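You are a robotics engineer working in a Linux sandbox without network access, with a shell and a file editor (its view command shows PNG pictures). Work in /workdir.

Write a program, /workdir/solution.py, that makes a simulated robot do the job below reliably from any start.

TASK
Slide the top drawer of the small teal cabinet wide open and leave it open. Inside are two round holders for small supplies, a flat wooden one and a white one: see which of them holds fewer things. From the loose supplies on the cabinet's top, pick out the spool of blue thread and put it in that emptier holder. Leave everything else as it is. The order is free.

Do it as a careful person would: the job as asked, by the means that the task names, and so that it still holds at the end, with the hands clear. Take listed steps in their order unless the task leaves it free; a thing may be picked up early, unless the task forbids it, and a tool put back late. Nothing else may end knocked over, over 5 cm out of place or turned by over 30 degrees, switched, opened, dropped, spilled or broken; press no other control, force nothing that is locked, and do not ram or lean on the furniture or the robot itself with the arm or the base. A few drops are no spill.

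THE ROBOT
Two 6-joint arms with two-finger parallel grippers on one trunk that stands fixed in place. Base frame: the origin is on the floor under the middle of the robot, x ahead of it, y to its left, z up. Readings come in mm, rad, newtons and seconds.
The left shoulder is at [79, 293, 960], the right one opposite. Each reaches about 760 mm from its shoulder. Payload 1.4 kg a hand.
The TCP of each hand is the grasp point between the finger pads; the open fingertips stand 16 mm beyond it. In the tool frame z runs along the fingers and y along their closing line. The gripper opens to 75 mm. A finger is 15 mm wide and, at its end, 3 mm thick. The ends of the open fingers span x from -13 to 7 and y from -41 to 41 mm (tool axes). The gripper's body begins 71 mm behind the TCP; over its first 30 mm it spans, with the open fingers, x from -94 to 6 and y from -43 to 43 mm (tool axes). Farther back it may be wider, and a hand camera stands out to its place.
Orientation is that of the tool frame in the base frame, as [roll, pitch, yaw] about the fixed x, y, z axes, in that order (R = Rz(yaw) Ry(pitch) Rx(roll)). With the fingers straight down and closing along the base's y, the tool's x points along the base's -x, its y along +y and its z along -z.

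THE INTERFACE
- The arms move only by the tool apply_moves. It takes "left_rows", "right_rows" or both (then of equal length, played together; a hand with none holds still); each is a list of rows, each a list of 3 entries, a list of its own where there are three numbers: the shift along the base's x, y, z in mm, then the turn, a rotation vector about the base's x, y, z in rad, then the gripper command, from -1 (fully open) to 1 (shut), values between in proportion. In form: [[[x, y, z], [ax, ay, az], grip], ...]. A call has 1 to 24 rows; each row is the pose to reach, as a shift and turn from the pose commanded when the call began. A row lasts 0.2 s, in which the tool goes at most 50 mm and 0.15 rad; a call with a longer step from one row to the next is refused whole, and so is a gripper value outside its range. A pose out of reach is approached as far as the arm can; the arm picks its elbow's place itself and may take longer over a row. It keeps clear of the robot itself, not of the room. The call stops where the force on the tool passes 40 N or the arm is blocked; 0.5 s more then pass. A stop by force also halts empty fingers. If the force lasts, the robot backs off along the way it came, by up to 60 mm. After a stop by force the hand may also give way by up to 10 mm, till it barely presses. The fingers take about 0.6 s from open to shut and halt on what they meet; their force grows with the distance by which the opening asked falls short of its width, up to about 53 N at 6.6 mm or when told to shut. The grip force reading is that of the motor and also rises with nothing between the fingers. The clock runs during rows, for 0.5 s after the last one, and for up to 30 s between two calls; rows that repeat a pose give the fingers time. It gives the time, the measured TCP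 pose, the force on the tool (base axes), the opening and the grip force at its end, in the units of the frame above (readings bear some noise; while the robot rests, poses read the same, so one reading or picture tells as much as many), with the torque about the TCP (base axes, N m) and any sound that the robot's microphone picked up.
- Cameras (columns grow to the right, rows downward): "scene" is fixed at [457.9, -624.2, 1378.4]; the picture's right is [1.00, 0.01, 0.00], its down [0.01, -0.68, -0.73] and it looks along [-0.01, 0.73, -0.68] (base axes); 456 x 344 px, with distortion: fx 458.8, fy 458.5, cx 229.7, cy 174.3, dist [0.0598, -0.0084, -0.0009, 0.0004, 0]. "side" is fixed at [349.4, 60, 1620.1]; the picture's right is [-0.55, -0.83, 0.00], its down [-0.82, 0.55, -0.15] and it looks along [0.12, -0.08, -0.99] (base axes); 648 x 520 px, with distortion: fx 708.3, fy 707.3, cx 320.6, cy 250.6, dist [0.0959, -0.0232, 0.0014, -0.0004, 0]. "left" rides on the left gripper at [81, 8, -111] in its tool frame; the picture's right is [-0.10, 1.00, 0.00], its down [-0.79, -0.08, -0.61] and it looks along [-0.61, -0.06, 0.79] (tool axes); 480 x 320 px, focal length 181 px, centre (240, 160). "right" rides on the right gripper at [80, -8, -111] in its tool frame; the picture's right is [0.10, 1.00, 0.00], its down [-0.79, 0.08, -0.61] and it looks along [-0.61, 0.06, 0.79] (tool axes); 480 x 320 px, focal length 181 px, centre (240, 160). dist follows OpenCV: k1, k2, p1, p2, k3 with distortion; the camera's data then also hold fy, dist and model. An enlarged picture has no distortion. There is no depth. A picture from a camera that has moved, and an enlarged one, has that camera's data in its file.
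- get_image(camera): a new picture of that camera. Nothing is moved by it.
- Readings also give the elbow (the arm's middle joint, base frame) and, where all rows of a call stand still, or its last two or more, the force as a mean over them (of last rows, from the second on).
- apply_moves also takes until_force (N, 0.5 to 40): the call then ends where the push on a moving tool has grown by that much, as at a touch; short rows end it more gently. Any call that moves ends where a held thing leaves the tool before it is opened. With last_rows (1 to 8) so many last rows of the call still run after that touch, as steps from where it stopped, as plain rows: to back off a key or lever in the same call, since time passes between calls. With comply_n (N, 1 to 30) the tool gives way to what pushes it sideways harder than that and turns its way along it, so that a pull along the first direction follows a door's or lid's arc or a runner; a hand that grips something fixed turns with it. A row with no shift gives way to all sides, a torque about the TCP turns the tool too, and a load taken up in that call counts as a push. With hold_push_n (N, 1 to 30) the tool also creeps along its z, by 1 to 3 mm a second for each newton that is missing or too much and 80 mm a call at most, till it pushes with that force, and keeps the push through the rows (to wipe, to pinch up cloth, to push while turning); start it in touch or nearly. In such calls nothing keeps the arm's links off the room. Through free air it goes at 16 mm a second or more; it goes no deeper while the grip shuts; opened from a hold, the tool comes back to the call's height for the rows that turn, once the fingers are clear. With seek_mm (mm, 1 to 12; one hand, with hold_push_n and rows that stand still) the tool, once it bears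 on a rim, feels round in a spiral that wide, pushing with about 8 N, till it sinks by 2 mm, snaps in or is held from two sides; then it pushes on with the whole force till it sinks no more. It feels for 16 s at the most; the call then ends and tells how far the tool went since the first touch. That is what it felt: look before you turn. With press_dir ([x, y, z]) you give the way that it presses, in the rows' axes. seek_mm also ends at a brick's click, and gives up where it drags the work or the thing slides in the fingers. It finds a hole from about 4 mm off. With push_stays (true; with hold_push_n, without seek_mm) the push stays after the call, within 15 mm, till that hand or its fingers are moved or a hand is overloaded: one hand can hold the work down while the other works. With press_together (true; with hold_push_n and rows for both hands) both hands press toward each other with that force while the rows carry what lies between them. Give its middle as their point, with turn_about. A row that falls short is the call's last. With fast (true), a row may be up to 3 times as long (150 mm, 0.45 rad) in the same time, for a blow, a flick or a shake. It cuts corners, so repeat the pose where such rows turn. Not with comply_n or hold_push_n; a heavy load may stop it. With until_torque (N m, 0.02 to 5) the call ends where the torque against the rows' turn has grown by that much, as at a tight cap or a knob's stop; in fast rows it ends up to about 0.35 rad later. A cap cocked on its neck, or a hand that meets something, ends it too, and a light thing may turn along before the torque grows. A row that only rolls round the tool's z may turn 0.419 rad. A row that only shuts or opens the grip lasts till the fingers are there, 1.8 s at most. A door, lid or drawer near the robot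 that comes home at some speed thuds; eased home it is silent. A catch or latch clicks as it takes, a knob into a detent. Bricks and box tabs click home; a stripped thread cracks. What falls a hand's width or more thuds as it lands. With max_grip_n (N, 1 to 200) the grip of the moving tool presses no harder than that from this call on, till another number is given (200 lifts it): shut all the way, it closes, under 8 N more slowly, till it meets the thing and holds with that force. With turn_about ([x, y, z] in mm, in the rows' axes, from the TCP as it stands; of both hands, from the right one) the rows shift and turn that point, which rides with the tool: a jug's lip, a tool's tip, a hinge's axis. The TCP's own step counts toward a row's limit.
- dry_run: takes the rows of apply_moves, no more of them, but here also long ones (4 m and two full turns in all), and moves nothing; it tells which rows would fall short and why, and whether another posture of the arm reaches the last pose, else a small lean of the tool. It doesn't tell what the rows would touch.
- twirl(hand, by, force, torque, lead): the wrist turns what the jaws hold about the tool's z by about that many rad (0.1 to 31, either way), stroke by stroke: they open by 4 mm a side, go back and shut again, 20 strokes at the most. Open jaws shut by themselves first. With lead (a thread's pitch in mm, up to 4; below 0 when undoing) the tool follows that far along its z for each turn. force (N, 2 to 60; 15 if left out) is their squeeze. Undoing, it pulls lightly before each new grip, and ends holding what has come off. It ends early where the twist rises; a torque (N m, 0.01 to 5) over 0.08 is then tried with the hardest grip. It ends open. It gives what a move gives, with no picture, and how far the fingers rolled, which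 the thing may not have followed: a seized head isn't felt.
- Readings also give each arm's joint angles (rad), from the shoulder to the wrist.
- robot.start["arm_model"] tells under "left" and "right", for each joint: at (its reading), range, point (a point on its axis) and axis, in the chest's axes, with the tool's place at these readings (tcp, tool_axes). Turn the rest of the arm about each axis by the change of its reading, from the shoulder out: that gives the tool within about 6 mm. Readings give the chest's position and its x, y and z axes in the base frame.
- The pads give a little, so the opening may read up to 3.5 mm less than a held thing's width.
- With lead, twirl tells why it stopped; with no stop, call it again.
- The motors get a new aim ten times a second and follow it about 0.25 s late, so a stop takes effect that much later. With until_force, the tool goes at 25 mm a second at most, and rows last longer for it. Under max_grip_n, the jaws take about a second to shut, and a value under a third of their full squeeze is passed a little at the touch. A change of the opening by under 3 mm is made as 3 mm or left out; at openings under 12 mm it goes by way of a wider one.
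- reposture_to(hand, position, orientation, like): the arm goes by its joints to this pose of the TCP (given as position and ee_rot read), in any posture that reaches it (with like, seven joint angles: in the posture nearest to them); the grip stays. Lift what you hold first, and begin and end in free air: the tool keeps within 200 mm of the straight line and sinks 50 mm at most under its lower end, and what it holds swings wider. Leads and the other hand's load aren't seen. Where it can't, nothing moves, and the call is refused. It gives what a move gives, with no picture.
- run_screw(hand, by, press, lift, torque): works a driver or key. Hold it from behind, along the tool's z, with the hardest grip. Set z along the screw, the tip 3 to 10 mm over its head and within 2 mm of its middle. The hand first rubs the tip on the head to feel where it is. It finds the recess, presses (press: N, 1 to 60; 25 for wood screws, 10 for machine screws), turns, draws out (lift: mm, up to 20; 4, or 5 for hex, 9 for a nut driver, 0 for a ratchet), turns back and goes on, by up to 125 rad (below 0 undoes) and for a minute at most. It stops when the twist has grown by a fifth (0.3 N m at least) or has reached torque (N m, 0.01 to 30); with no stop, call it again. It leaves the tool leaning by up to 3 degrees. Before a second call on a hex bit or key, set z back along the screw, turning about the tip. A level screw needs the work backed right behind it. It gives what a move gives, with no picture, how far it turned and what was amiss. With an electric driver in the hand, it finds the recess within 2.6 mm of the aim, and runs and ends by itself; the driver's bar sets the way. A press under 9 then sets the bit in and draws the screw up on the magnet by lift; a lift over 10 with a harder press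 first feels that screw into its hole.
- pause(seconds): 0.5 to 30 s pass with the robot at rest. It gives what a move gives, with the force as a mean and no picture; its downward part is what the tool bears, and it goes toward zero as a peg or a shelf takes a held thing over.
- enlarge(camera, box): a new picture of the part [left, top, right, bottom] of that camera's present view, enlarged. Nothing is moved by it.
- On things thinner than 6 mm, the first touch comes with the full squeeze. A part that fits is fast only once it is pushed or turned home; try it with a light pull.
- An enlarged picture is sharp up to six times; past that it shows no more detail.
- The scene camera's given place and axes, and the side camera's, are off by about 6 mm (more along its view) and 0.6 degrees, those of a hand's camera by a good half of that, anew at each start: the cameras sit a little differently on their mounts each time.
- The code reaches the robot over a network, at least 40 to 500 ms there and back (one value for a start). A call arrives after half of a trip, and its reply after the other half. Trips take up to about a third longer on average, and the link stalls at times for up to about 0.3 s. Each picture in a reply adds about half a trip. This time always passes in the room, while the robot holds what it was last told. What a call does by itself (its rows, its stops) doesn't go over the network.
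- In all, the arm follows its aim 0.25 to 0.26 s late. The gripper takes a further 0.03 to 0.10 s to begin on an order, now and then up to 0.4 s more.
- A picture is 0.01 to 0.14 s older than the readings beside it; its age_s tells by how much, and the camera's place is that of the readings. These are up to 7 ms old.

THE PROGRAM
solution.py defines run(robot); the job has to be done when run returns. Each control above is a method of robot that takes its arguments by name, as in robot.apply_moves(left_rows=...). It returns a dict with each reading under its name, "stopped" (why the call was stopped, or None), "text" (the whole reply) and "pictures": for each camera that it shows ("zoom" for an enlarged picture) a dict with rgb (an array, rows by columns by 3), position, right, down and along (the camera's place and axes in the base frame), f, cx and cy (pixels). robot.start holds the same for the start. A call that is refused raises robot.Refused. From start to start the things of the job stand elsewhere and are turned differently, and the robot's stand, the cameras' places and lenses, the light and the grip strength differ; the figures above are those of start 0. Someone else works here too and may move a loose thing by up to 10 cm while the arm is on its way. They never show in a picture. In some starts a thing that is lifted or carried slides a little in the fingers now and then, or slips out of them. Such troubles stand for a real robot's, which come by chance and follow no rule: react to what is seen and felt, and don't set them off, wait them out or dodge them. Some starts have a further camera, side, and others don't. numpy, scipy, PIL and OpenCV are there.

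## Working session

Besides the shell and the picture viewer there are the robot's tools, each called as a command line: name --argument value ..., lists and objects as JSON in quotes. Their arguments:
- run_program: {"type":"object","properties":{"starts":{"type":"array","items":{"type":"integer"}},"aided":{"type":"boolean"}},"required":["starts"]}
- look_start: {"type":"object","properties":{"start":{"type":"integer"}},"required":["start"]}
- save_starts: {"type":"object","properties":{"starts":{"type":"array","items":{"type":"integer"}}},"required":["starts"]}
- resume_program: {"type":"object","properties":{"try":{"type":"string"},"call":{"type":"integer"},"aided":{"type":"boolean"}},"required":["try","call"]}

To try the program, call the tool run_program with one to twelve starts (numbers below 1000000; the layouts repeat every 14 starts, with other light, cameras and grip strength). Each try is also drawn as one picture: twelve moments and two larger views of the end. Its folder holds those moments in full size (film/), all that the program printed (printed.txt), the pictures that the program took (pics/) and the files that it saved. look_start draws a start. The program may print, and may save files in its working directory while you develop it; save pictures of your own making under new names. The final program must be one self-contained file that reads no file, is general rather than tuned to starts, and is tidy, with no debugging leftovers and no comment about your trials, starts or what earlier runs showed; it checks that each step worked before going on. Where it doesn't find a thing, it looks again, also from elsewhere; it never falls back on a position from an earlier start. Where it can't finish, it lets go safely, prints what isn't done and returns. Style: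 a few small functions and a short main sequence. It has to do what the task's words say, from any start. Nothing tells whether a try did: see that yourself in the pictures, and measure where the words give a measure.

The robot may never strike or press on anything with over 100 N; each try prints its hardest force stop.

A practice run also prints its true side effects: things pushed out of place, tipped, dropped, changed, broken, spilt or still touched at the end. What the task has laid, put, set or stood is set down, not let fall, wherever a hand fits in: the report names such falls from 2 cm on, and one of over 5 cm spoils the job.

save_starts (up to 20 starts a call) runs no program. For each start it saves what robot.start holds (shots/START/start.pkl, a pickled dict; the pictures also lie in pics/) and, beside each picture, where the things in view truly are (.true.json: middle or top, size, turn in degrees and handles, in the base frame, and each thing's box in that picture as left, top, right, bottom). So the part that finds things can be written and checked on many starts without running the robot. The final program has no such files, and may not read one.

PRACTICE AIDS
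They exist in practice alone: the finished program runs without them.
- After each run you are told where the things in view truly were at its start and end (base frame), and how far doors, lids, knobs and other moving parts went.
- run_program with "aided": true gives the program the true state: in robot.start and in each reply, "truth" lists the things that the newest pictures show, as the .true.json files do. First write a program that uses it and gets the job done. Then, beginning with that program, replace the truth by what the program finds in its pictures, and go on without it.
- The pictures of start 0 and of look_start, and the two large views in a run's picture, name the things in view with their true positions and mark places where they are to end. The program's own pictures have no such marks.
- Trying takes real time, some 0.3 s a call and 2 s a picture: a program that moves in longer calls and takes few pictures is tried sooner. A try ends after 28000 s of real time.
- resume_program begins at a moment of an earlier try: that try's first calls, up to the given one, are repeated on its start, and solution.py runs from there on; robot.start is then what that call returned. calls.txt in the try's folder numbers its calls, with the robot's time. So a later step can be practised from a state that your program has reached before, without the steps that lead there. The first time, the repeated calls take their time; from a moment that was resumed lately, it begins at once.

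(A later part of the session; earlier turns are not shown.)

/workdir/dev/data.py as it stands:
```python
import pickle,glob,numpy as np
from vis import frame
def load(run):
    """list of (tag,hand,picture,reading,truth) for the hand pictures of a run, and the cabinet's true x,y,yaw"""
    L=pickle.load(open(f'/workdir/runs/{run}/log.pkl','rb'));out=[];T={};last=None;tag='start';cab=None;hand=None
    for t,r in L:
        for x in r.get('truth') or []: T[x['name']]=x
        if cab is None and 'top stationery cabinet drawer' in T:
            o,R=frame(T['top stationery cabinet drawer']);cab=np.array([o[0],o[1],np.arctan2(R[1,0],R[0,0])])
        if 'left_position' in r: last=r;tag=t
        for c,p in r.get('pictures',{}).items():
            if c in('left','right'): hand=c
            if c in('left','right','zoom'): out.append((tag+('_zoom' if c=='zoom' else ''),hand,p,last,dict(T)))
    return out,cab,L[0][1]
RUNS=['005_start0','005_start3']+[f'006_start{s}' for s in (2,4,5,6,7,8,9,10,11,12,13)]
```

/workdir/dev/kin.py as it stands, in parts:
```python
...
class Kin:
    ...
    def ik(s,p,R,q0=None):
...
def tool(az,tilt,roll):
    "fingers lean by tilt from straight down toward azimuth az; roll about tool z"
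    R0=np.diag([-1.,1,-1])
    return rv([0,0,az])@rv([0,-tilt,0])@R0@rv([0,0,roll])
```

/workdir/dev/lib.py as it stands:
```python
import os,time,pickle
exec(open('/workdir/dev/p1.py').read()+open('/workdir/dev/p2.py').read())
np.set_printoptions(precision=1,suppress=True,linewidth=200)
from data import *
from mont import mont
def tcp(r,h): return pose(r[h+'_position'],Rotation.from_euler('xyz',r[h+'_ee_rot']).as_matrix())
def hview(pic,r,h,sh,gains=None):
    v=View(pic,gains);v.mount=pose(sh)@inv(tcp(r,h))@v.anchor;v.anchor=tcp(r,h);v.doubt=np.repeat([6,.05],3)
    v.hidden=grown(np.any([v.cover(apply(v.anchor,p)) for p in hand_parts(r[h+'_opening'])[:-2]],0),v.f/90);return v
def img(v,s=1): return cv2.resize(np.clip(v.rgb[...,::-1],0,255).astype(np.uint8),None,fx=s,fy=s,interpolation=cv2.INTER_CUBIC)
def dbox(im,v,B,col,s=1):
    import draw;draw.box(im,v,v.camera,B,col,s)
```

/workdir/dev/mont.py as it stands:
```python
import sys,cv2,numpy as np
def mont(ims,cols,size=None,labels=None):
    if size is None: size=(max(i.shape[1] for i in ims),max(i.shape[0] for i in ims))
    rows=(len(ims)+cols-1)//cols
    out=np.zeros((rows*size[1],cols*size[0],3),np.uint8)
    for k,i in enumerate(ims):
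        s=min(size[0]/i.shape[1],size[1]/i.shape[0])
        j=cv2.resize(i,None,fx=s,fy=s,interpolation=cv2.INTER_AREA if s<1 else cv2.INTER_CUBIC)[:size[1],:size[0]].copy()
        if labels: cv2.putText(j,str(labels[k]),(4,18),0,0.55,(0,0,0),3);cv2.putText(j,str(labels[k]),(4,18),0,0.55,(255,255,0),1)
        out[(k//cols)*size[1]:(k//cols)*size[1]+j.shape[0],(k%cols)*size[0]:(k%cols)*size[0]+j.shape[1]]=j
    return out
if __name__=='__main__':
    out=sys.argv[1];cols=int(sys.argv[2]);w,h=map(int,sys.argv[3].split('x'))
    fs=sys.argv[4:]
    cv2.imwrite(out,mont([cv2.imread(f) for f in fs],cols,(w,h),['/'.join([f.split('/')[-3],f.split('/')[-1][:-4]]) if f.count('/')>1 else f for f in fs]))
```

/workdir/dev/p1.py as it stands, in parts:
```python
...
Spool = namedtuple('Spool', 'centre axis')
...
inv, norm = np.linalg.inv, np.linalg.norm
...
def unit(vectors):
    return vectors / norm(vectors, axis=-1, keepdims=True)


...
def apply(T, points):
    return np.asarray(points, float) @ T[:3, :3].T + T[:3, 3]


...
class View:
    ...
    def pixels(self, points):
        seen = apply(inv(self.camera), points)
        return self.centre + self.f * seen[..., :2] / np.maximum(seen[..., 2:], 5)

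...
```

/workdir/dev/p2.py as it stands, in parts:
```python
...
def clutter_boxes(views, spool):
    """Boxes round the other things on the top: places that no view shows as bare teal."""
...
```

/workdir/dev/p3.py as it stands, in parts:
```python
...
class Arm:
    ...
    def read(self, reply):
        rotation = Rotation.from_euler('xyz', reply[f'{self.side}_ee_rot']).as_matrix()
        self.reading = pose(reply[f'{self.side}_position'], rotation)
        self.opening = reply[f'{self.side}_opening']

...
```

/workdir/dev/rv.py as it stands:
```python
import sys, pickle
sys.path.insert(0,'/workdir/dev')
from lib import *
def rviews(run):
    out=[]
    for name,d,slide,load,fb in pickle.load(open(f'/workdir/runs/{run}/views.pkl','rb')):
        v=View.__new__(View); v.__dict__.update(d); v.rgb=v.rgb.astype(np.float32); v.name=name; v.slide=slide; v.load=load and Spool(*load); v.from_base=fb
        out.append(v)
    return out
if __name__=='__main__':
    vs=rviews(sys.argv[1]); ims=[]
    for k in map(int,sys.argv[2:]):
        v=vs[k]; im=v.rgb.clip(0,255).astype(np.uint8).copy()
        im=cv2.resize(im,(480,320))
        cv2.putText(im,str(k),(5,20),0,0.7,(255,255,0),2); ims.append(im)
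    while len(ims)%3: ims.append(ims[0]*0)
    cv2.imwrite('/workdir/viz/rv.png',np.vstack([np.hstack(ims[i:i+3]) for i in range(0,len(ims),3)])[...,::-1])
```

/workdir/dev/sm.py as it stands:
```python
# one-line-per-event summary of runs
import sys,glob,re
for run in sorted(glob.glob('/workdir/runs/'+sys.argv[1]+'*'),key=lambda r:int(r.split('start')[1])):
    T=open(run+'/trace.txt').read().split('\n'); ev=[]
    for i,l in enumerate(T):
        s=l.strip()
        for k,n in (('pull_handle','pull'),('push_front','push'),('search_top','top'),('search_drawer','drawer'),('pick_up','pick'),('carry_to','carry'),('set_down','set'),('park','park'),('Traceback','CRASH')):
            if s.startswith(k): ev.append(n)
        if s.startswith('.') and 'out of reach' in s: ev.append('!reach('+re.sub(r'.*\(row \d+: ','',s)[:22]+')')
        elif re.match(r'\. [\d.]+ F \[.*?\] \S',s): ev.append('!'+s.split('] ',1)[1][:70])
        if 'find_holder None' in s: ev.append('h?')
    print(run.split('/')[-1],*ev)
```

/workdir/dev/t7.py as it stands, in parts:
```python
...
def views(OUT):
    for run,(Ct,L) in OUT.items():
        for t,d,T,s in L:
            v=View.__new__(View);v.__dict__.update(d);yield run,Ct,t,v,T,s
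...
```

run_program --starts '[28,29,30,31,32,33,34,35,36,37,38,39]'

```text
start 28: the program ran to its end; ended at 97 s after 75 calls; force stops 0; side effects: none; picture: runs/014_start28/film.png
truly, at the start (base frame, mm): top stationery cabinet drawer middle [678.0, -40.0, 537.0], slid to 0.0 (shut 0.0, open 315.0); thread spool middle [619.0, 67.0, 641.0], turned -17.0 degrees; embossing folder lid middle [412.0, -375.0, 810.0], turned to -0.0 degrees (shut 0.0, open 78.0); press bed middle [416.0, -375.0, 804.0], slid to 0.0 (shut 0.0, open 165.0); steel roller middle [500.0, -375.0, 829.0], turned to 0.0 degrees (shut 0.0, open 360.0); crank embossing press middle [500.0, -375.0, 822.0], turned -90.0 degrees; cream note paper middle [255.0, -400.0, 760.0], its own corners [[201.0, -330.0, 760.0], [201.0, -470.0, 760.0], [309.0, -470.0, 760.0], [309.0, -330.0, 760.0]], 100% lying open; press crank middle [500.0, -477.0, 891.0], turned to 0.0 degrees (shut 0.0, open 360.0); eraser middle [620.0, -39.0, 626.0], turned -90.0 degrees; pink washi tape roll middle [710.0, 61.0, 627.0], turned -90.0 degrees; glue stick middle [700.0, -49.0, 668.0], turned -90.0 degrees
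truly, at the end (base frame, mm): top stationery cabinet drawer middle [379.0, -40.0, 537.0], slid to 298.9 (shut 0.0, open 315.0); thread spool middle [671.0, -16.0, 641.0], turned -14.0 degrees; button dish middle [452.0, -52.0, 526.0], turned 176.0 degrees; embossing folder lid middle [412.0, -375.0, 810.0], turned to -0.0 degrees (shut 0.0, open 78.0); press bed middle [416.0, -375.0, 804.0], slid to 0.0 (shut 0.0, open 165.0); cream note paper middle [255.0, -400.0, 760.0], its own corners [[201.0, -330.0, 760.0], [201.0, -470.0, 760.0], [309.0, -470.0, 760.0], [309.0, -330.0, 760.0]], 100% lying open; steel roller middle [500.0, -375.0, 829.0], turned to 0.0 degrees (shut 0.0, open 360.0); crank embossing press middle [500.0, -375.0, 822.0], turned -90.0 degrees; press crank middle [500.0, -477.0, 891.0], turned to 0.0 degrees (shut 0.0, open 360.0)
truly, parts that move: top stationery cabinet drawer slides from 0 (shut) to 315 (open) mm: 0 at the start, 0 to 298.9 on the way, 298.9 at the end; embossing folder lid turns from 0 (shut) to 78 (open) degrees: -0 at the start, -0 to -0 on the way, -0 at the end; press bed slides from 0 (shut) to 165 (open) mm: 0 at the start, 0 to 0 on the way, 0 at the end; steel roller turns from 0 (shut) to 360 (open) degrees: 0 at the start, 0 to 0 on the way, 0 at the end; press crank turns from 0 (shut) to 360 (open) degrees: 0 at the start, 0 to 0 on the way, 0 at the end; second stationery cabinet drawer slides from 0 (shut) to 315 (open) mm: 0 at the start, 0 to 0 on the way, 0 at the end; third stationery cabinet drawer slides from 0 (shut) to 315 (open) mm: 0 at the start, 0 to 0 on the way, 0 at the end; fourth stationery cabinet drawer slides from 0 (shut) to 315 (open) mm: 0 at the start, 0 to 0 on the way, 0 at the end
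The wooden holder has 3 things, the white one 0.
Not done: the spool is out of reach, or there is no room to take it.

start 29: the program ran to its end; ended at 116 s after 73 calls; force stops 0; side effects: none; picture: runs/014_start29/film.png
truly, at the start (base frame, mm): top stationery cabinet drawer middle [678.0, 10.0, 537.0], slid to 0.0 (shut 0.0, open 315.0); thread spool middle [584.0, 105.0, 641.0], turned 113.0 degrees; embossing folder lid middle [412.0, -325.0, 810.0], turned to -0.0 degrees (shut 0.0, open 78.0); press bed middle [416.0, -325.0, 804.0], slid to 0.0 (shut 0.0, open 165.0); steel roller middle [500.0, -325.0, 829.0], turned to 0.0 degrees (shut 0.0, open 360.0); crank embossing press middle [500.0, -325.0, 822.0], turned -90.0 degrees; cream note paper middle [255.0, -350.0, 760.0], its own corners [[201.0, -280.0, 760.0], [201.0, -420.0, 760.0], [309.0, -420.0, 760.0], [309.0, -280.0, 760.0]], 100% lying open; eraser middle [620.0, -93.0, 626.0], turned -90.0 degrees; glue stick middle [700.0, -103.0, 668.0], turned -90.0 degrees
truly, at the end (base frame, mm): top stationery cabinet drawer middle [377.0, 10.0, 537.0], slid to 300.2 (shut 0.0, open 315.0); thread spool middle [342.0, -32.0, 545.0], turned 116.0 degrees; button dish middle [341.0, -35.0, 526.0], turned -90.0 degrees; embossing folder lid middle [412.0, -325.0, 810.0], turned to -0.0 degrees (shut 0.0, open 78.0); press bed middle [416.0, -325.0, 804.0], slid to 0.0 (shut 0.0, open 165.0); cream note paper middle [255.0, -350.0, 760.0], its own corners [[201.0, -280.0, 760.0], [201.0, -420.0, 760.0], [309.0, -420.0, 760.0], [309.0, -280.0, 760.0]], 100% lying open; steel roller middle [500.0, -325.0, 829.0], turned to 0.0 degrees (shut 0.0, open 360.0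); crank embossing press middle [500.0, -325.0, 822.0], turned -90.0 degrees; punch lever middle [585.0, -580.0, 833.0], turned to -0.0 degrees (shut 0.0, open 15.0); punch catch drawer middle [549.0, -580.0, 767.0], slid to 0.0 (shut 0.0, open 100.0)
truly, parts that move: top stationery cabinet drawer slides from 0 (shut) to 315 (open) mm: 0 at the start, 0 to 300.2 on the way, 300.2 at the end; embossing folder lid turns from 0 (shut) to 78 (open) degrees: -0 at the start, -0 to -0 on the way, -0 at the end; press bed slides from 0 (shut) to 165 (open) mm: 0 at the start, 0 to 0 on the way, 0 at the end; steel roller turns from 0 (shut) to 360 (open) degrees: 0 at the start, 0 to 0 on the way, 0 at the end; second stationery cabinet drawer slides from 0 (shut) to 315 (open) mm: 0 at the start, 0 to 0 on the way, 0 at the end; third stationery cabinet drawer slides from 0 (shut) to 315 (open) mm: 0 at the start, 0 to 0 on the way, 0 at the end; fourth stationery cabinet drawer slides from 0 (shut) to 315 (open) mm: 0 at the start, 0 to 0 on the way, 0 at the end; fifth stationery cabinet drawer slides from 0 (shut) to 315 (open) mm: 0 at the start, 0 to 0 on the way, 0 at the end
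The wooden holder has 3 things, the white one 0.
Done: the drawer is open by 307 mm and the spool is in the white holder.

start 30: the program ran to its end; ended at 93 s after 74 calls; force stops 0; side effects: none; picture: runs/014_start30/film.png
truly, at the start (base frame, mm): top stationery cabinet drawer middle [543.0, 415.0, 537.0], slid to 0.0 (shut 0.0, open 315.0); thread spool middle [530.0, 407.0, 641.0], turned 137.0 degrees; cream note paper middle [499.0, -138.0, 760.0], its own corners [[411.0, -127.0, 760.0], [510.0, -226.0, 760.0], [586.0, -149.0, 760.0], [487.0, -50.0, 760.0]], 100% lying open; embossing folder lid middle [592.0, -9.0, 810.0], turned to -0.0 degrees (shut 0.0, open 78.0); press bed middle [595.0, -6.0, 804.0], slid to 0.0 (shut 0.0, open 165.0); steel roller middle [654.0, 53.0, 829.0], turned to 0.0 degrees (shut 0.0, open 360.0); crank embossing press middle [654.0, 53.0, 822.0], turned -45.0 degrees
truly, at the end (base frame, mm): top stationery cabinet drawer middle [332.0, 205.0, 537.0], slid to 297.9 (shut 0.0, open 315.0); thread spool middle [420.0, 239.0, 545.0], turned 137.0 degrees; button dish middle [420.0, 243.0, 526.0], turned -134.0 degrees; cream note paper middle [499.0, -138.0, 760.0], its own corners [[411.0, -127.0, 760.0], [510.0, -226.0, 760.0], [586.0, -149.0, 760.0], [487.0, -50.0, 760.0]], 100% lying open; button middle [267.0, 238.0, 543.0], turned -45.0 degrees; button middle [279.0, 204.0, 543.0], turned -45.0 degrees; button middle [247.0, 214.0, 543.0], turned -45.0 degrees; lid middle [267.0, 217.0, 528.0], turned -45.0 degrees; embossing folder lid middle [592.0, -9.0, 810.0], turned to -0.0 degrees (shut 0.0, open 78.0)
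truly, parts that move: top stationery cabinet drawer slides from 0 (shut) to 315 (open) mm: 0 at the start, 0 to 297.9 on the way, 297.9 at the end; embossing folder lid turns from 0 (shut) to 78 (open) degrees: -0 at the start, -0 to -0 on the way, -0 at the end; press bed slides from 0 (shut) to 165 (open) mm: 0 at the start, 0 to 0 on the way, 0 at the end; steel roller turns from 0 (shut) to 360 (open) degrees: 0 at the start, 0 to 0 on the way, 0 at the end; second stationery cabinet drawer slides from 0 (shut) to 315 (open) mm: 0 at the start, 0 to 0 on the way, 0 at the end; third stationery cabinet drawer slides from 0 (shut) to 315 (open) mm: 0 at the start, 0 to 0 on the way, 0 at the end; fourth stationery cabinet drawer slides from 0 (shut) to 315 (open) mm: 0 at the start, 0 to 0 on the way, 0 at the end; fifth stationery cabinet drawer slides from 0 (shut) to 315 (open) mm: 0 at the start, 0 to 0 on the way, 0 at the end
The wooden holder has 3 things, the white one 0.
Done: the drawer is open by 303 mm and the spool is in the white holder.

start 31: the program ran to its end; ended at 120 s after 83 calls; force stops 0; side effects: none; picture: runs/014_start31/film.png
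truly, at the start (base frame, mm): top stationery cabinet drawer middle [628.0, 10.0, 537.0], slid to 0.0 (shut 0.0, open 315.0); thread spool middle [538.0, 102.0, 641.0], turned -141.0 degrees; embossing folder lid middle [362.0, -325.0, 810.0], turned to -0.0 degrees (shut 0.0, open 78.0); press bed middle [366.0, -325.0, 804.0], slid to 0.0 (shut 0.0, open 165.0); steel roller middle [450.0, -325.0, 829.0], turned to 0.0 degrees (shut 0.0, open 360.0); crank embossing press middle [450.0, -325.0, 822.0], turned -90.0 degrees; cream note paper middle [205.0, -350.0, 760.0], its own corners [[151.0, -280.0, 760.0], [151.0, -420.0, 760.0], [259.0, -420.0, 760.0], [259.0, -280.0, 760.0]], 100% lying open; eraser middle [612.0, -50.0, 626.0], turned -90.0 degrees; glue stick middle [692.0, -60.0, 668.0], turned -90.0 degrees
truly, at the end (base frame, mm): top stationery cabinet drawer middle [324.0, 10.0, 537.0], slid to 303.3 (shut 0.0, open 315.0); thread spool middle [288.0, -31.0, 545.0], turned -141.0 degrees; button dish middle [288.0, -35.0, 526.0], turned -90.0 degrees; embossing folder lid middle [362.0, -325.0, 810.0], turned to -0.0 degrees (shut 0.0, open 78.0); press bed middle [366.0, -325.0, 804.0], slid to 0.0 (shut 0.0, open 165.0); steel roller middle [450.0, -325.0, 829.0], turned to 0.0 degrees (shut 0.0, open 360.0); press crank middle [450.0, -427.0, 891.0], turned to 0.0 degrees (shut 0.0, open 360.0); cream note paper middle [205.0, -350.0, 760.0], its own corners [[151.0, -280.0, 760.0], [151.0, -420.0, 760.0], [259.0, -420.0, 760.0], [259.0, -280.0, 760.0]], 100% lying open; crank embossing press middle [450.0, -325.0, 822.0], turned -90.0 degrees; punch lever middle [535.0, -580.0, 833.0], turned to -0.0 degrees (shut 0.0, open 15.0); punch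 catch drawer middle [499.0, -580.0, 767.0], slid to 0.0 (shut 0.0, open 100.0); lever circle punch middle [525.0, -580.0, 794.0], turned -90.0 degrees
truly, parts that move: top stationery cabinet drawer slides from 0 (shut) to 315 (open) mm: 0 at the start, 0 to 303.3 on the way, 303.3 at the end; embossing folder lid turns from 0 (shut) to 78 (open) degrees: -0 at the start, -0 to -0 on the way, -0 at the end; press bed slides from 0 (shut) to 165 (open) mm: 0 at the start, 0 to 0 on the way, 0 at the end; steel roller turns from 0 (shut) to 360 (open) degrees: 0 at the start, 0 to 0 on the way, 0 at the end; second stationery cabinet drawer slides from 0 (shut) to 315 (open) mm: 0 at the start, 0 to 0 on the way, 0 at the end; third stationery cabinet drawer slides from 0 (shut) to 315 (open) mm: 0 at the start, 0 to 0 on the way, 0 at the end; fourth stationery cabinet drawer slides from 0 (shut) to 315 (open) mm: 0 at the start, 0 to 0 on the way, 0 at the end; fifth stationery cabinet drawer slides from 0 (shut) to 315 (open) mm: 0 at the start, 0 to 0 on the way, 0 at the end
The wooden holder has 3 things, the white one 0.
Done: the drawer is open by 312 mm and the spool is in the white holder.

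start 32: the program ran to its end; ended at 136 s after 106 calls; force stops 0; side effects: none; picture: runs/014_start32/film.png
truly, at the start (base frame, mm): top stationery cabinet drawer middle [728.0, 10.0, 537.0], slid to 0.0 (shut 0.0, open 315.0); thread spool middle [647.0, 91.0, 641.0], turned 158.0 degrees; embossing folder lid middle [462.0, -325.0, 810.0], turned to -0.0 degrees (shut 0.0, open 78.0); press bed middle [466.0, -325.0, 804.0], slid to 0.0 (shut 0.0, open 165.0); cream note paper middle [305.0, -350.0, 760.0], its own corners [[251.0, -280.0, 760.0], [251.0, -420.0, 760.0], [359.0, -420.0, 760.0], [359.0, -280.0, 760.0]], 100% lying open; steel roller middle [550.0, -325.0, 829.0], turned to 0.0 degrees (shut 0.0, open 360.0); crank embossing press middle [550.0, -325.0, 822.0], turned -90.0 degrees; press crank middle [550.0, -427.0, 891.0], turned to 0.0 degrees (shut 0.0, open 360.0)
truly, at the end (base frame, mm): top stationery cabinet drawer middle [425.0, 10.0, 537.0], slid to 302.5 (shut 0.0, open 315.0); thread spool middle [391.0, -31.0, 545.0], turned 171.0 degrees; button dish middle [389.0, -35.0, 526.0], turned -90.0 degrees; cream note paper middle [305.0, -350.0, 760.0], its own corners [[251.0, -280.0, 760.0], [251.0, -420.0, 760.0], [359.0, -420.0, 760.0], [359.0, -280.0, 760.0]], 100% lying open; embossing folder lid middle [462.0, -325.0, 810.0], turned to -0.0 degrees (shut 0.0, open 78.0); press bed middle [466.0, -325.0, 804.0], slid to 0.0 (shut 0.0, open 165.0); steel roller middle [550.0, -325.0, 829.0], turned to 0.0 degrees (shut 0.0, open 360.0); press crank middle [550.0, -427.0, 891.0], turned to 0.0 degrees (shut 0.0, open 360.0); crank embossing press middle [550.0, -325.0, 822.0], turned -90.0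 degrees
truly, parts that move: top stationery cabinet drawer slides from 0 (shut) to 315 (open) mm: 0 at the start, 0 to 302.5 on the way, 302.5 at the end; embossing folder lid turns from 0 (shut) to 78 (open) degrees: -0 at the start, -0 to -0 on the way, -0 at the end; press bed slides from 0 (shut) to 165 (open) mm: 0 at the start, 0 to 0 on the way, 0 at the end; steel roller turns from 0 (shut) to 360 (open) degrees: 0 at the start, 0 to 0 on the way, 0 at the end; press crank turns from 0 (shut) to 360 (open) degrees: 0 at the start, 0 to 0 on the way, 0 at the end; second stationery cabinet drawer slides from 0 (shut) to 315 (open) mm: 0 at the start, 0 to 0 on the way, 0 at the end; third stationery cabinet drawer slides from 0 (shut) to 315 (open) mm: 0 at the start, 0 to 0 on the way, 0 at the end; fourth stationery cabinet drawer slides from 0 (shut) to 315 (open) mm: 0 at the start, 0 to 0 on the way, 0 at the end
The wooden holder has 3 things, the white one 0.
Done: the drawer is open by 310 mm and the spool is in the white holder.

start 33: the program ran to its end; ended at 140 s after 105 calls; force stops 0; side effects: none; picture: runs/014_start33/film.png
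truly, at the start (base frame, mm): top stationery cabinet drawer middle [628.0, -40.0, 537.0], slid to 0.0 (shut 0.0, open 315.0); thread spool middle [548.0, -16.0, 641.0], turned 17.0 degrees; embossing folder lid middle [362.0, -375.0, 810.0], turned to -0.0 degrees (shut 0.0, open 78.0); press bed middle [366.0, -375.0, 804.0], slid to 0.0 (shut 0.0, open 165.0); steel roller middle [450.0, -375.0, 829.0], turned to 0.0 degrees (shut 0.0, open 360.0); crank embossing press middle [450.0, -375.0, 822.0], turned -90.0 degrees; cream note paper middle [205.0, -400.0, 760.0], its own corners [[151.0, -330.0, 760.0], [151.0, -470.0, 760.0], [259.0, -470.0, 760.0], [259.0, -330.0, 760.0]], 100% lying open; press crank middle [450.0, -477.0, 891.0], turned to 0.0 degrees (shut 0.0, open 360.0); eraser middle [624.0, -100.0, 626.0], turned -90.0 degrees
truly, at the end (base frame, mm): top stationery cabinet drawer middle [327.0, -40.0, 537.0], slid to 301.0 (shut 0.0, open 315.0); thread spool middle [291.0, -83.0, 545.0], turned 4.0 degrees; button dish middle [290.0, -85.0, 526.0], turned -90.0 degrees; embossing folder lid middle [362.0, -375.0, 810.0], turned to -0.0 degrees (shut 0.0, open 78.0); press bed middle [366.0, -375.0, 804.0], slid to 0.0 (shut 0.0, open 165.0); steel roller middle [450.0, -375.0, 829.0], turned to 0.0 degrees (shut 0.0, open 360.0); crank embossing press middle [450.0, -375.0, 822.0], turned -90.0 degrees; cream note paper middle [205.0, -400.0, 760.0], its own corners [[151.0, -330.0, 760.0], [151.0, -470.0, 760.0], [259.0, -470.0, 760.0], [259.0, -330.0, 760.0]], 100% lying open; press crank middle [450.0, -477.0, 891.0], turned to 0.0 degrees (shut 0.0, open 360.0); punch lever middle [535.0, -630.0, 833.0], turned to -0.0 degrees (shut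 0.0, open 15.0); punch catch drawer middle [499.0, -630.0, 767.0], slid to 0.0 (shut 0.0, open 100.0)
truly, parts that move: top stationery cabinet drawer slides from 0 (shut) to 315 (open) mm: 0 at the start, 0 to 301 on the way, 301 at the end; embossing folder lid turns from 0 (shut) to 78 (open) degrees: -0 at the start, -0 to -0 on the way, -0 at the end; press bed slides from 0 (shut) to 165 (open) mm: 0 at the start, 0 to 0 on the way, 0 at the end; steel roller turns from 0 (shut) to 360 (open) degrees: 0 at the start, 0 to 0 on the way, 0 at the end; press crank turns from 0 (shut) to 360 (open) degrees: 0 at the start, 0 to 0 on the way, 0 at the end; second stationery cabinet drawer slides from 0 (shut) to 315 (open) mm: 0 at the start, 0 to 0 on the way, 0 at the end; third stationery cabinet drawer slides from 0 (shut) to 315 (open) mm: 0 at the start, 0 to 0 on the way, 0 at the end; fourth stationery cabinet drawer slides from 0 (shut) to 315 (open) mm: 0 at the start, 0 to 0 on the way, 0 at the end
The wooden holder has 3 things, the white one 0.
Done: the drawer is open by 305 mm and the spool is in the white holder.

start 34: the program ran to its end; ended at 103 s after 88 calls; force stops 0; side effects: none; picture: runs/014_start34/film.png
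truly, at the start (base frame, mm): top stationery cabinet drawer middle [728.0, 10.0, 537.0], slid to 0.0 (shut 0.0, open 315.0); thread spool middle [665.0, -52.0, 641.0], turned -42.0 degrees; embossing folder lid middle [462.0, -325.0, 810.0], turned to -0.0 degrees (shut 0.0, open 78.0); press bed middle [466.0, -325.0, 804.0], slid to 0.0 (shut 0.0, open 165.0); cream note paper middle [305.0, -350.0, 760.0], its own corners [[251.0, -280.0, 760.0], [251.0, -420.0, 760.0], [359.0, -420.0, 760.0], [359.0, -280.0, 760.0]], 100% lying open; steel roller middle [550.0, -325.0, 829.0], turned to 0.0 degrees (shut 0.0, open 360.0); crank embossing press middle [550.0, -325.0, 822.0], turned -90.0 degrees; press crank middle [550.0, -427.0, 891.0], turned to 0.0 degrees (shut 0.0, open 360.0)
truly, at the end (base frame, mm): top stationery cabinet drawer middle [427.0, 10.0, 537.0], slid to 300.7 (shut 0.0, open 315.0); thread spool middle [698.0, 20.0, 641.0], turned -42.0 degrees; button dish middle [390.0, -35.0, 526.0], turned -90.0 degrees; cream note paper middle [305.0, -350.0, 760.0], its own corners [[251.0, -280.0, 760.0], [251.0, -420.0, 760.0], [359.0, -420.0, 760.0], [359.0, -280.0, 760.0]], 100% lying open; embossing folder lid middle [462.0, -325.0, 810.0], turned to -0.0 degrees (shut 0.0, open 78.0); press bed middle [466.0, -325.0, 804.0], slid to 0.0 (shut 0.0, open 165.0); steel roller middle [550.0, -325.0, 829.0], turned to 0.0 degrees (shut 0.0, open 360.0); press crank middle [550.0, -427.0, 891.0], turned to 0.0 degrees (shut 0.0, open 360.0); crank embossing press middle [550.0, -325.0, 822.0], turned -90.0 degrees
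truly, parts that move: top stationery cabinet drawer slides from 0 (shut) to 315 (open) mm: 0 at the start, 0 to 300.7 on the way, 300.7 at the end; embossing folder lid turns from 0 (shut) to 78 (open) degrees: -0 at the start, -0 to -0 on the way, -0 at the end; press bed slides from 0 (shut) to 165 (open) mm: 0 at the start, 0 to 0 on the way, 0 at the end; steel roller turns from 0 (shut) to 360 (open) degrees: 0 at the start, 0 to 0 on the way, 0 at the end; press crank turns from 0 (shut) to 360 (open) degrees: 0 at the start, 0 to 0 on the way, 0 at the end; second stationery cabinet drawer slides from 0 (shut) to 315 (open) mm: 0 at the start, 0 to 0 on the way, 0 at the end; third stationery cabinet drawer slides from 0 (shut) to 315 (open) mm: 0 at the start, 0 to 0 on the way, 0 at the end; fourth stationery cabinet drawer slides from 0 (shut) to 315 (open) mm: 0 at the start, 0 to 0 on the way, 0 at the end
The wooden holder has 3 things, the white one 0.
Not done: the spool is out of reach, or there is no room to take it.

start 35: the program ran to its end; ended at 112 s after 79 calls; force stops 0; side effects: none; picture: runs/014_start35/film.png
truly, at the start (base frame, mm): top stationery cabinet drawer middle [522.0, -507.0, 537.0], slid to 0.0 (shut 0.0, open 315.0); thread spool middle [597.0, -409.0, 641.0], turned -146.0 degrees; press crank middle [87.0, -690.0, 891.0], turned to 0.0 degrees (shut 0.0, open 360.0); embossing folder lid middle [97.0, -557.0, 810.0], turned to -0.0 degrees (shut 0.0, open 78.0); press bed middle [100.0, -559.0, 804.0], slid to 0.0 (shut 0.0, open 165.0); crank embossing press middle [159.0, -619.0, 822.0], turned -135.0 degrees; cream note paper middle [-32.0, -463.0, 760.0], its own corners [[-21.0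, -375.0, 760.0], [-120.0, -474.0, 760.0], [-43.0, -551.0, 760.0], [56.0, -452.0, 760.0]], 100% lying open; lever circle punch middle [32.0, -852.0, 794.0], turned -135.0 degrees; blue washi tape roll middle [255.0, -891.0, 779.0], turned -135.0 degrees; wooden tape spindle middle [255.0, -891.0, 810.0], turned -135.0 degrees
truly, at the end (base frame, mm): top stationery cabinet drawer middle [306.0, -291.0, 537.0], slid to 305.4 (shut 0.0, open 315.0); thread spool middle [355.0, -361.0, 545.0], turned -146.0 degrees; button dish middle [357.0, -364.0, 526.0], turned 49.0 degrees; embossing folder lid middle [97.0, -557.0, 810.0], turned to -0.0 degrees (shut 0.0, open 78.0); press bed middle [100.0, -559.0, 804.0], slid to 0.0 (shut 0.0, open 165.0); crank embossing press middle [159.0, -619.0, 822.0], turned -135.0 degrees; cream note paper middle [-32.0, -463.0, 760.0], its own corners [[-21.0, -375.0, 760.0], [-120.0, -474.0, 760.0], [-43.0, -551.0, 760.0], [56.0, -452.0, 760.0]], 100% lying open; button middle [305.0, -239.0, 543.0], turned -135.0 degrees; button middle [339.0, -226.0, 543.0], turned -135.0 degrees; button middle [315.0, -206.0, 543.0], turned -135.0 degrees; lid middle [318.0, -226.0, 528.0], turned -135.0 degrees
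truly, parts that move: top stationery cabinet drawer slides from 0 (shut) to 315 (open) mm: 0 at the start, 0 to 305.4 on the way, 305.4 at the end; press crank turns from 0 (shut) to 360 (open) degrees: 0 at the start, 0 to 0 on the way, 0 at the end; embossing folder lid turns from 0 (shut) to 78 (open) degrees: -0 at the start, -0 to -0 on the way, -0 at the end; press bed slides from 0 (shut) to 165 (open) mm: 0 at the start, 0 to 0 on the way, 0 at the end; second stationery cabinet drawer slides from 0 (shut) to 315 (open) mm: 0 at the start, 0 to 0 on the way, 0 at the end; third stationery cabinet drawer slides from 0 (shut) to 315 (open) mm: 0 at the start, 0 to 0 on the way, 0 at the end; fourth stationery cabinet drawer slides from 0 (shut) to 315 (open) mm: 0 at the start, 0 to 0 on the way, 0 at the end; fifth stationery cabinet drawer slides from 0 (shut) to 315 (open) mm: 0 at the start, 0 to 0 on the way, 0 at the end
The wooden holder has 3 things, the white one 0.
Done: the drawer is open by 308 mm and the spool is in the white holder.

start 36: the program ran to its end; ended at 108 s after 82 calls; force stops 0; side effects: none; picture: runs/014_start36/film.png
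truly, at the start (base frame, mm): top stationery cabinet drawer middle [678.0, -40.0, 537.0], slid to 0.0 (shut 0.0, open 315.0); thread spool middle [572.0, -28.0, 641.0], turned 85.0 degrees; embossing folder lid middle [412.0, -375.0, 810.0], turned to -0.0 degrees (shut 0.0, open 78.0); press bed middle [416.0, -375.0, 804.0], slid to 0.0 (shut 0.0, open 165.0); cream note paper middle [255.0, -400.0, 760.0], its own corners [[201.0, -330.0, 760.0], [201.0, -470.0, 760.0], [309.0, -470.0, 760.0], [309.0, -330.0, 760.0]], 100% lying open; steel roller middle [500.0, -375.0, 829.0], turned to 0.0 degrees (shut 0.0, open 360.0); crank embossing press middle [500.0, -375.0, 822.0], turned -90.0 degrees; press crank middle [500.0, -477.0, 891.0], turned to 0.0 degrees (shut 0.0, open 360.0); eraser middle [674.0, -100.0, 626.0], turned -90.0 degrees
truly, at the end (base frame, mm): top stationery cabinet drawer middle [370.0, -40.0, 537.0], slid to 307.4 (shut 0.0, open 315.0); thread spool middle [338.0, -84.0, 545.0], turned 55.0 degrees; button dish middle [334.0, -85.0, 526.0], turned -90.0 degrees; embossing folder lid middle [412.0, -375.0, 810.0], turned to -0.0 degrees (shut 0.0, open 78.0); press bed middle [416.0, -375.0, 804.0], slid to 0.0 (shut 0.0, open 165.0); cream note paper middle [255.0, -400.0, 760.0], its own corners [[201.0, -330.0, 760.0], [201.0, -470.0, 760.0], [309.0, -470.0, 760.0], [309.0, -330.0, 760.0]], 100% lying open; steel roller middle [500.0, -375.0, 829.0], turned to 0.0 degrees (shut 0.0, open 360.0); crank embossing press middle [500.0, -375.0, 822.0], turned -90.0 degrees; press crank middle [500.0, -477.0, 891.0], turned to 0.0 degrees (shut 0.0, open 360.0)
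truly, parts that move: top stationery cabinet drawer slides from 0 (shut) to 315 (open) mm: 0 at the start, 0 to 307.4 on the way, 307.4 at the end; embossing folder lid turns from 0 (shut) to 78 (open) degrees: -0 at the start, -0 to -0 on the way, -0 at the end; press bed slides from 0 (shut) to 165 (open) mm: 0 at the start, 0 to 0 on the way, 0 at the end; steel roller turns from 0 (shut) to 360 (open) degrees: 0 at the start, 0 to 0 on the way, 0 at the end; press crank turns from 0 (shut) to 360 (open) degrees: 0 at the start, 0 to 0 on the way, 0 at the end; second stationery cabinet drawer slides from 0 (shut) to 315 (open) mm: 0 at the start, 0 to 0 on the way, 0 at the end; third stationery cabinet drawer slides from 0 (shut) to 315 (open) mm: 0 at the start, 0 to 0 on the way, 0 at the end; fourth stationery cabinet drawer slides from 0 (shut) to 315 (open) mm: 0 at the start, 0 to 0 on the way, 0 at the end
The wooden holder has 3 things, the white one 0.
Done: the drawer is open by 310 mm and the spool is in the white holder.

start 37: the program ran to its end; ended at 111 s after 89 calls; force stops 0; side effects: none; picture: runs/014_start37/film.png
truly, at the start (base frame, mm): top stationery cabinet drawer middle [678.0, 10.0, 537.0], slid to 0.0 (shut 0.0, open 315.0); thread spool middle [602.0, 15.0, 641.0], turned -80.0 degrees; embossing folder lid middle [412.0, -325.0, 810.0], turned to -0.0 degrees (shut 0.0, open 78.0); press bed middle [416.0, -325.0, 804.0], slid to 0.0 (shut 0.0, open 165.0); steel roller middle [500.0, -325.0, 829.0], turned to 0.0 degrees (shut 0.0, open 360.0); crank embossing press middle [500.0, -325.0, 822.0], turned -90.0 degrees; cream note paper middle [255.0, -350.0, 760.0], its own corners [[201.0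, -280.0, 760.0], [201.0, -420.0, 760.0], [309.0, -420.0, 760.0], [309.0, -280.0, 760.0]], 100% lying open; press crank middle [500.0, -427.0, 891.0], turned to 0.0 degrees (shut 0.0, open 360.0); eraser middle [655.0, -50.0, 626.0], turned -90.0 degrees; glue stick middle [735.0, -60.0, 668.0], turned -90.0 degrees
truly, at the end (base frame, mm): top stationery cabinet drawer middle [377.0, 10.0, 537.0], slid to 300.3 (shut 0.0, open 315.0); thread spool middle [340.0, -32.0, 545.0], turned -64.0 degrees; button dish middle [341.0, -35.0, 526.0], turned -90.0 degrees; embossing folder lid middle [412.0, -325.0, 810.0], turned to -0.0 degrees (shut 0.0, open 78.0); press bed middle [416.0, -325.0, 804.0], slid to 0.0 (shut 0.0, open 165.0); cream note paper middle [255.0, -350.0, 760.0], its own corners [[201.0, -280.0, 760.0], [201.0, -420.0, 760.0], [309.0, -420.0, 760.0], [309.0, -280.0, 760.0]], 100% lying open; steel roller middle [500.0, -325.0, 829.0], turned to 0.0 degrees (shut 0.0, open 360.0); press crank middle [500.0, -427.0, 891.0], turned to 0.0 degrees (shut 0.0, open 360.0); crank embossing press middle [500.0, -325.0, 822.0], turned -90.0 degrees; punch lever middle [585.0, -580.0, 833.0], turned to -0.0 degrees (shut 0.0, open 15.0); punch catch drawer middle [549.0, -580.0, 767.0], slid to 0.0 (shut 0.0, open 100.0)
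truly, parts that move: top stationery cabinet drawer slides from 0 (shut) to 315 (open) mm: 0 at the start, 0 to 300.3 on the way, 300.3 at the end; embossing folder lid turns from 0 (shut) to 78 (open) degrees: -0 at the start, -0 to -0 on the way, -0 at the end; press bed slides from 0 (shut) to 165 (open) mm: 0 at the start, 0 to 0 on the way, 0 at the end; steel roller turns from 0 (shut) to 360 (open) degrees: 0 at the start, 0 to 0 on the way, 0 at the end; press crank turns from 0 (shut) to 360 (open) degrees: 0 at the start, 0 to 0 on the way, 0 at the end; second stationery cabinet drawer slides from 0 (shut) to 315 (open) mm: 0 at the start, 0 to 0 on the way, 0 at the end; third stationery cabinet drawer slides from 0 (shut) to 315 (open) mm: 0 at the start, 0 to 0 on the way, 0 at the end; fourth stationery cabinet drawer slides from 0 (shut) to 315 (open) mm: 0 at the start, 0 to 0 on the way, 0 at the end
The wooden holder has 3 things, the white one 0.
Done: the drawer is open by 303 mm and the spool is in the white holder.

start 38: the program ran to its end; ended at 130 s after 84 calls; force stops 0; side effects: none; picture: runs/014_start38/film.png
truly, at the start (base frame, mm): top stationery cabinet drawer middle [678.0, 10.0, 537.0], slid to 0.0 (shut 0.0, open 315.0); thread spool middle [671.0, 23.0, 641.0], turned -27.0 degrees; embossing folder lid middle [412.0, -325.0, 810.0], turned to -0.0 degrees (shut 0.0, open 78.0); press bed middle [416.0, -325.0, 804.0], slid to 0.0 (shut 0.0, open 165.0); steel roller middle [500.0, -325.0, 829.0], turned to 0.0 degrees (shut 0.0, open 360.0); crank embossing press middle [500.0, -325.0, 822.0], turned -90.0 degrees; cream note paper middle [255.0, -350.0, 760.0], its own corners [[201.0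, -280.0, 760.0], [201.0, -420.0, 760.0], [309.0, -420.0, 760.0], [309.0, -280.0, 760.0]], 100% lying open; eraser middle [620.0, -15.0, 626.0], turned -90.0 degrees; glue stick middle [700.0, -25.0, 668.0], turned -90.0 degrees
truly, at the end (base frame, mm): top stationery cabinet drawer middle [377.0, 10.0, 537.0], slid to 301.1 (shut 0.0, open 315.0); thread spool middle [332.0, -33.0, 545.0], turned -32.0 degrees; button dish middle [340.0, -35.0, 526.0], turned -90.0 degrees; embossing folder lid middle [412.0, -325.0, 810.0], turned to -0.0 degrees (shut 0.0, open 78.0); press bed middle [416.0, -325.0, 804.0], slid to 0.0 (shut 0.0, open 165.0); cream note paper middle [255.0, -350.0, 760.0], its own corners [[201.0, -280.0, 760.0], [201.0, -420.0, 760.0], [309.0, -420.0, 760.0], [309.0, -280.0, 760.0]], 100% lying open; steel roller middle [500.0, -325.0, 829.0], turned to 0.0 degrees (shut 0.0, open 360.0); crank embossing press middle [500.0, -325.0, 822.0], turned -90.0 degrees; punch lever middle [585.0, -580.0, 833.0], turned to -0.0 degrees (shut 0.0, open 15.0); punch catch drawer middle [549.0, -580.0, 767.0], slid to 0.0 (shut 0.0, open 100.0)
truly, parts that move: top stationery cabinet drawer slides from 0 (shut) to 315 (open) mm: 0 at the start, 0 to 301.1 on the way, 301.1 at the end; embossing folder lid turns from 0 (shut) to 78 (open) degrees: -0 at the start, -0 to -0 on the way, -0 at the end; press bed slides from 0 (shut) to 165 (open) mm: 0 at the start, 0 to 0 on the way, 0 at the end; steel roller turns from 0 (shut) to 360 (open) degrees: 0 at the start, 0 to 0 on the way, 0 at the end; second stationery cabinet drawer slides from 0 (shut) to 315 (open) mm: 0 at the start, 0 to 0 on the way, 0 at the end; third stationery cabinet drawer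 slides from 0 (shut) to 315 (open) mm: 0 at the start, 0 to 0 on the way, 0 at the end; fourth stationery cabinet drawer slides from 0 (shut) to 315 (open) mm: 0 at the start, 0 to 0 on the way, 0 at the end; fifth stationery cabinet drawer slides from 0 (shut) to 315 (open) mm: 0 at the start, 0 to 0 on the way, 0 at the end
The wooden holder has 3 things, the white one 0.
Done: the drawer is open by 308 mm and the spool is in the white holder.

start 39: the program ran to its end; ended at 117 s after 96 calls; force stops 0; side effects: none; picture: runs/014_start39/film.png
truly, at the start (base frame, mm): top stationery cabinet drawer middle [728.0, -40.0, 537.0], slid to 0.0 (shut 0.0, open 315.0); thread spool middle [652.0, 75.0, 641.0], turned 152.0 degrees; embossing folder lid middle [462.0, -375.0, 810.0], turned to -0.0 degrees (shut 0.0, open 78.0); press bed middle [466.0, -375.0, 804.0], slid to 0.0 (shut 0.0, open 165.0); cream note paper middle [305.0, -400.0, 760.0], its own corners [[251.0, -330.0, 760.0], [251.0, -470.0, 760.0], [359.0, -470.0, 760.0], [359.0, -330.0, 760.0]], 100% lying open; steel roller middle [550.0, -375.0, 829.0], turned to 0.0 degrees (shut 0.0, open 360.0); crank embossing press middle [550.0, -375.0, 822.0], turned -90.0 degrees; press crank middle [550.0, -477.0, 891.0], turned to 0.0 degrees (shut 0.0, open 360.0)
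truly, at the end (base frame, mm): top stationery cabinet drawer middle [430.0, -40.0, 537.0], slid to 297.2 (shut 0.0, open 315.0); thread spool middle [428.0, -85.0, 545.0], turned 136.0 degrees; button dish middle [430.0, -89.0, 526.0], turned -91.0 degrees; cream note paper middle [305.0, -400.0, 760.0], its own corners [[251.0, -330.0, 760.0], [251.0, -470.0, 760.0], [359.0, -470.0, 760.0], [359.0, -330.0, 760.0]], 100% lying open; embossing folder lid middle [462.0, -375.0, 810.0], turned to -0.0 degrees (shut 0.0, open 78.0); press bed middle [466.0, -375.0, 804.0], slid to 0.0 (shut 0.0, open 165.0); steel roller middle [550.0, -375.0, 829.0], turned to 0.0 degrees (shut 0.0, open 360.0); crank embossing press middle [550.0, -375.0, 822.0], turned -90.0 degrees; press crank middle [550.0, -477.0, 891.0], turned to 0.0 degrees (shut 0.0, open 360.0)
truly, parts that move: top stationery cabinet drawer slides from 0 (shut) to 315 (open) mm: 0 at the start, 0 to 297.2 on the way, 297.2 at the end; embossing folder lid turns from 0 (shut) to 78 (open) degrees: -0 at the start, -0 to -0 on the way, -0 at the end; press bed slides from 0 (shut) to 165 (open) mm: 0 at the start, 0 to 0 on the way, 0 at the end; steel roller turns from 0 (shut) to 360 (open) degrees: 0 at the start, 0 to 0 on the way, 0 at the end; press crank turns from 0 (shut) to 360 (open) degrees: 0 at the start, 0 to 0 on the way, 0 at the end; second stationery cabinet drawer slides from 0 (shut) to 315 (open) mm: 0 at the start, 0 to 0 on the way, 0 at the end; third stationery cabinet drawer slides from 0 (shut) to 315 (open) mm: 0 at the start, 0 to 0 on the way, 0 at the end; fourth stationery cabinet drawer slides from 0 (shut) to 315 (open) mm: 0 at the start, 0 to 0 on the way, 0 at the end
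The wooden holder has 3 things, the white one 0.
Done: the drawer is open by 302 mm and the spool is in the white holder.
```

```bash
cd /workdir; python3 dev/sm.py 014; for s in 28 34; do echo; tac runs/014_start$s/trace.txt | awk '{print} /clutter_boxes/{exit}' | tac | sed -e 's/  */ /g' -e 's/row 1, 2, .*, \([0-9]*\) (/rows..\1 (/' -e 's/\.00//g'| grep -v reaches | cut -c1-200 | head -14; done; python3 - <<'E'
import sys; sys.path.insert(0,'/workdir/dev')
from rv import *
ims=[]
for s in (28,34):
    vs=[v for v in rviews(f'014_start{s}') if v.name=='look'][-2:]
    from lib import clutter_boxes
    sp=Spool(np.array([151,24,641.5]) if s==28 else np.array([128,10,641.5]),Z)
    B=clutter_boxes(vs,sp); print(np.array(B).astype(int).reshape(-1,6))
    for v in vs:
        im=img(v,2)
        for b in B: dbox(im,v,np.array(b),(0,0,255),2)
        c=v.pixels([200,0,630])*2; x,y=int(np.clip(c[0]-250,0,460)),int(np.clip(c[1]-170,0,300)); ims.append(im[y:y+340,x:x+500])
cv2.imwrite('/workdir/viz/a.png',mont(ims,2,(500,340)))
E
```

```text
014_start28 park pull push top park top pick top park top pick park
014_start29 park pull push top pick carry h? set park
014_start30 park pull push top pick carry set park
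014_start31 park pull push top pick carry set top park
014_start32 park pull push top pick top pick carry h? set park
014_start33 park pull push top pick top park top pick carry h? set park
014_start34 park pull push top park top pick top park top pick park
014_start35 park pull push top pick carry set park
014_start36 park pull push top pick carry set park
014_start37 park pull push top pick carry h? set top park
014_start38 park pull push top pick carry h? set top park
014_start39 park pull push top park top pick carry set top park

 => clutter_boxes [[[161,80,620],[243,135,638]],[[80,-31,620],[120,33,638]],[[164,-22,620],[246,24,638]],[[188,116,620],[240,135,720]],[[83,-10,620],[117,9,720]],[[164,-22,620],[189,3,720]]] 
 => Spool[[155.8 23.3 641.6], [0. 0. 1.]] 
 pick_up right Spool[[155.8 23.3 641.6], [0. 0. 1.]] 
 plan_grasp right Spool[[155.8 23.3 641.6], [0. 0. 1.]] 
 park right 
 move right <[-95.3 47.6 877.6] z[ 63. -4. -78.]> 
 . 93.4 F [0.3, -0.6, -1.6] 
 => True at <[-94.5 45.9 864.4] z[ 62. -5. -78.]> open 74.7
 move right <[-230.3 -260.5 960. ] z[ 17. 0. -98.]> 
 . 96.6 F [-0.3, 0.4, -2.4] 
 => True at <[-229.1 -256.6 965.4] z[ 17. -1. -98.]> open 74.7

 => clutter_boxes [[[152,-94,620],[204,-27,638]],[[233,14,620],[303,63,638]],[[236,-85,620],[297,-60,638]],[[152,-79,620],[204,-57,720]],[[236,-82,620],[264,-60,720]]] 
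 => Spool[[133. 11.7 641.9], [0. 0. 1.]] 
 pick_up left Spool[[133. 11.7 641.9], [0. 0. 1.]] 
 plan_grasp left Spool[[133. 11.7 641.9], [0. 0. 1.]] 
 . {'left hand would fall short': 'rows..24 (row 1: the arm is stretched; short by 1'}
 . {'left hand would fall short': 'rows..24 (row 1: the arm is stretched; short by 1'}
 . {'left hand would fall short': 'rows..24 (row 1: the arm is stretched; short by 1'}
 . {'left hand would fall short': 'rows..24 (row 1: the arm is stretched; short by 1'}
 . {'left hand would fall short': 'rows..24 (row 1: the arm is stretched; short by 1'}
 . {'left hand would fall short': 'rows..18 (row 1: the arm is stretched; short by 187.0 mm and 0.663 rad; n'}
 park left 
 move left <[-97. -49.2 875.7] z[ 62. 3. -78.]> 
 . 99.5 F [1.4, -1.9, -1.9] 
 => True at <[-97. -48.1 861.8] z[ 61. 4. -79.]> open 74.9
[[161  80 620 243 135 638]
 [ 80 -31 620 120  36 638]
 [164 -22 620 246  24 638]
 [188 116 620 240 135 720]
 [ 80 -10 620 117   9 720]
 [164 -22 620 189   3 720]]
[[152 -94 620 204 -27 638]
 [233  14 620 303  63 638]
 [236 -88 620 306 -60 638]
 [152 -79 620 204 -57 720]
 [236 -82 620 264 -60 720]]
```

View /workdir/viz/a.png

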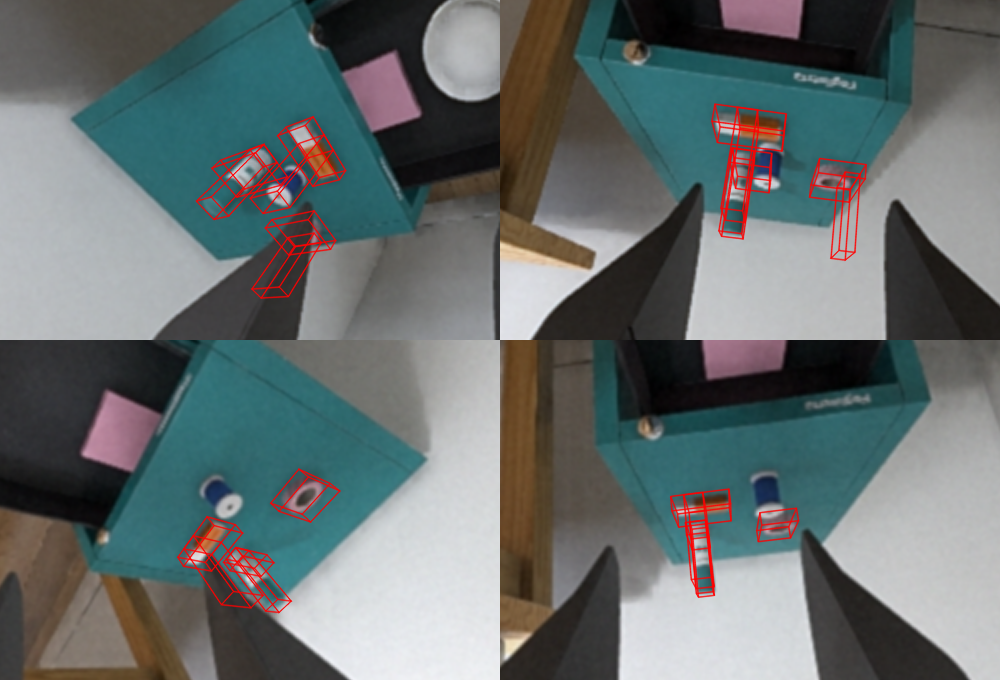

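```bash
cd /workdir/dev; cat > t19.py <<'E'
from lib import *
import kin,glob,re
s=pickle.load(open('/workdir/shots/1/start.pkl','rb'))
K=kin.Kin(s,'left'); d=unit(np.array([638,-280,0.])); az0=np.degrees(np.arctan2(d[1],d[0]))
for daz in (0,15,30):
  out=[]
  for tilt in (30,40,45,50,55,60,65,70,75,80,90):
    lo,hi=500,850
    for _ in range(9):
        r=(lo+hi)/2; T=tool(np.array([60,300,652])+d*r,az0+daz,tilt); q,e,m=K.ik(T[:3,3],T[:3,:3])
        lo,hi=(r,hi) if e<1 else (lo,r)
    out.append(f'{tilt}:{lo:.0f}')
  print(daz,*out)
for run in sorted(glob.glob('/workdir/runs/01[2-9]*')):
    T=open(run+'/trace.txt').read()
    P=[np.array(m.split(),float) for m in re.findall(r'pick_up \w+ Spool\[\[(.*?)\]',T)]
    if len(P)>1:
        fb=pickle.load(open(run+'/views.pkl','rb'))[-1][4]; B=apply(inv(fb),P)
        print(run[-11:],P[0][:2],P[-1][:2],'moved',norm(P[-1]-P[0]).round(),'radius',[min(norm(b[:2]-[60,y]) for y in (300,-300)).round() for b in (B[0],B[-1])])
E
python3 t19.py
```

```text
0 30:613 40:649 45:665 50:679 55:691 60:701 65:708 70:714 75:716 80:715 90:704
15 30:611 40:645 45:661 50:674 55:686 60:696 65:703 70:708 75:710 80:709 90:697
30 30:603 40:633 45:648 50:660 55:670 60:679 65:686 70:690 75:691 80:690 90:676
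012_start18 [79.6 83.3] [69.9 30.1] moved 54.0 radius [np.float64(626.0), np.float64(637.0)]
013_start23 [85.2  5.6] [ 74.4 101.8] moved 97.0 radius [np.float64(620.0), np.float64(571.0)]
013_start24 [157.2  14. ] [93.8 77.9] moved 90.0 radius [np.float64(679.0), np.float64(596.0)]
014_start28 [104.3 110.8] [155.8  23.3] moved 102.0 radius [np.float64(611.0), np.float64(679.0)]
014_start32 [80.  83.2] [117.4  38.5] moved 58.0 radius [np.float64(629.0), np.float64(680.0)]
014_start33 [82.4 24.1] [131.5 104.5] moved 94.0 radius [np.float64(573.0), np.float64(595.0)]
014_start34 [ 98.9 -63.3] [133.   11.7] moved 82.0 radius [np.float64(657.0), np.float64(706.0)]
```

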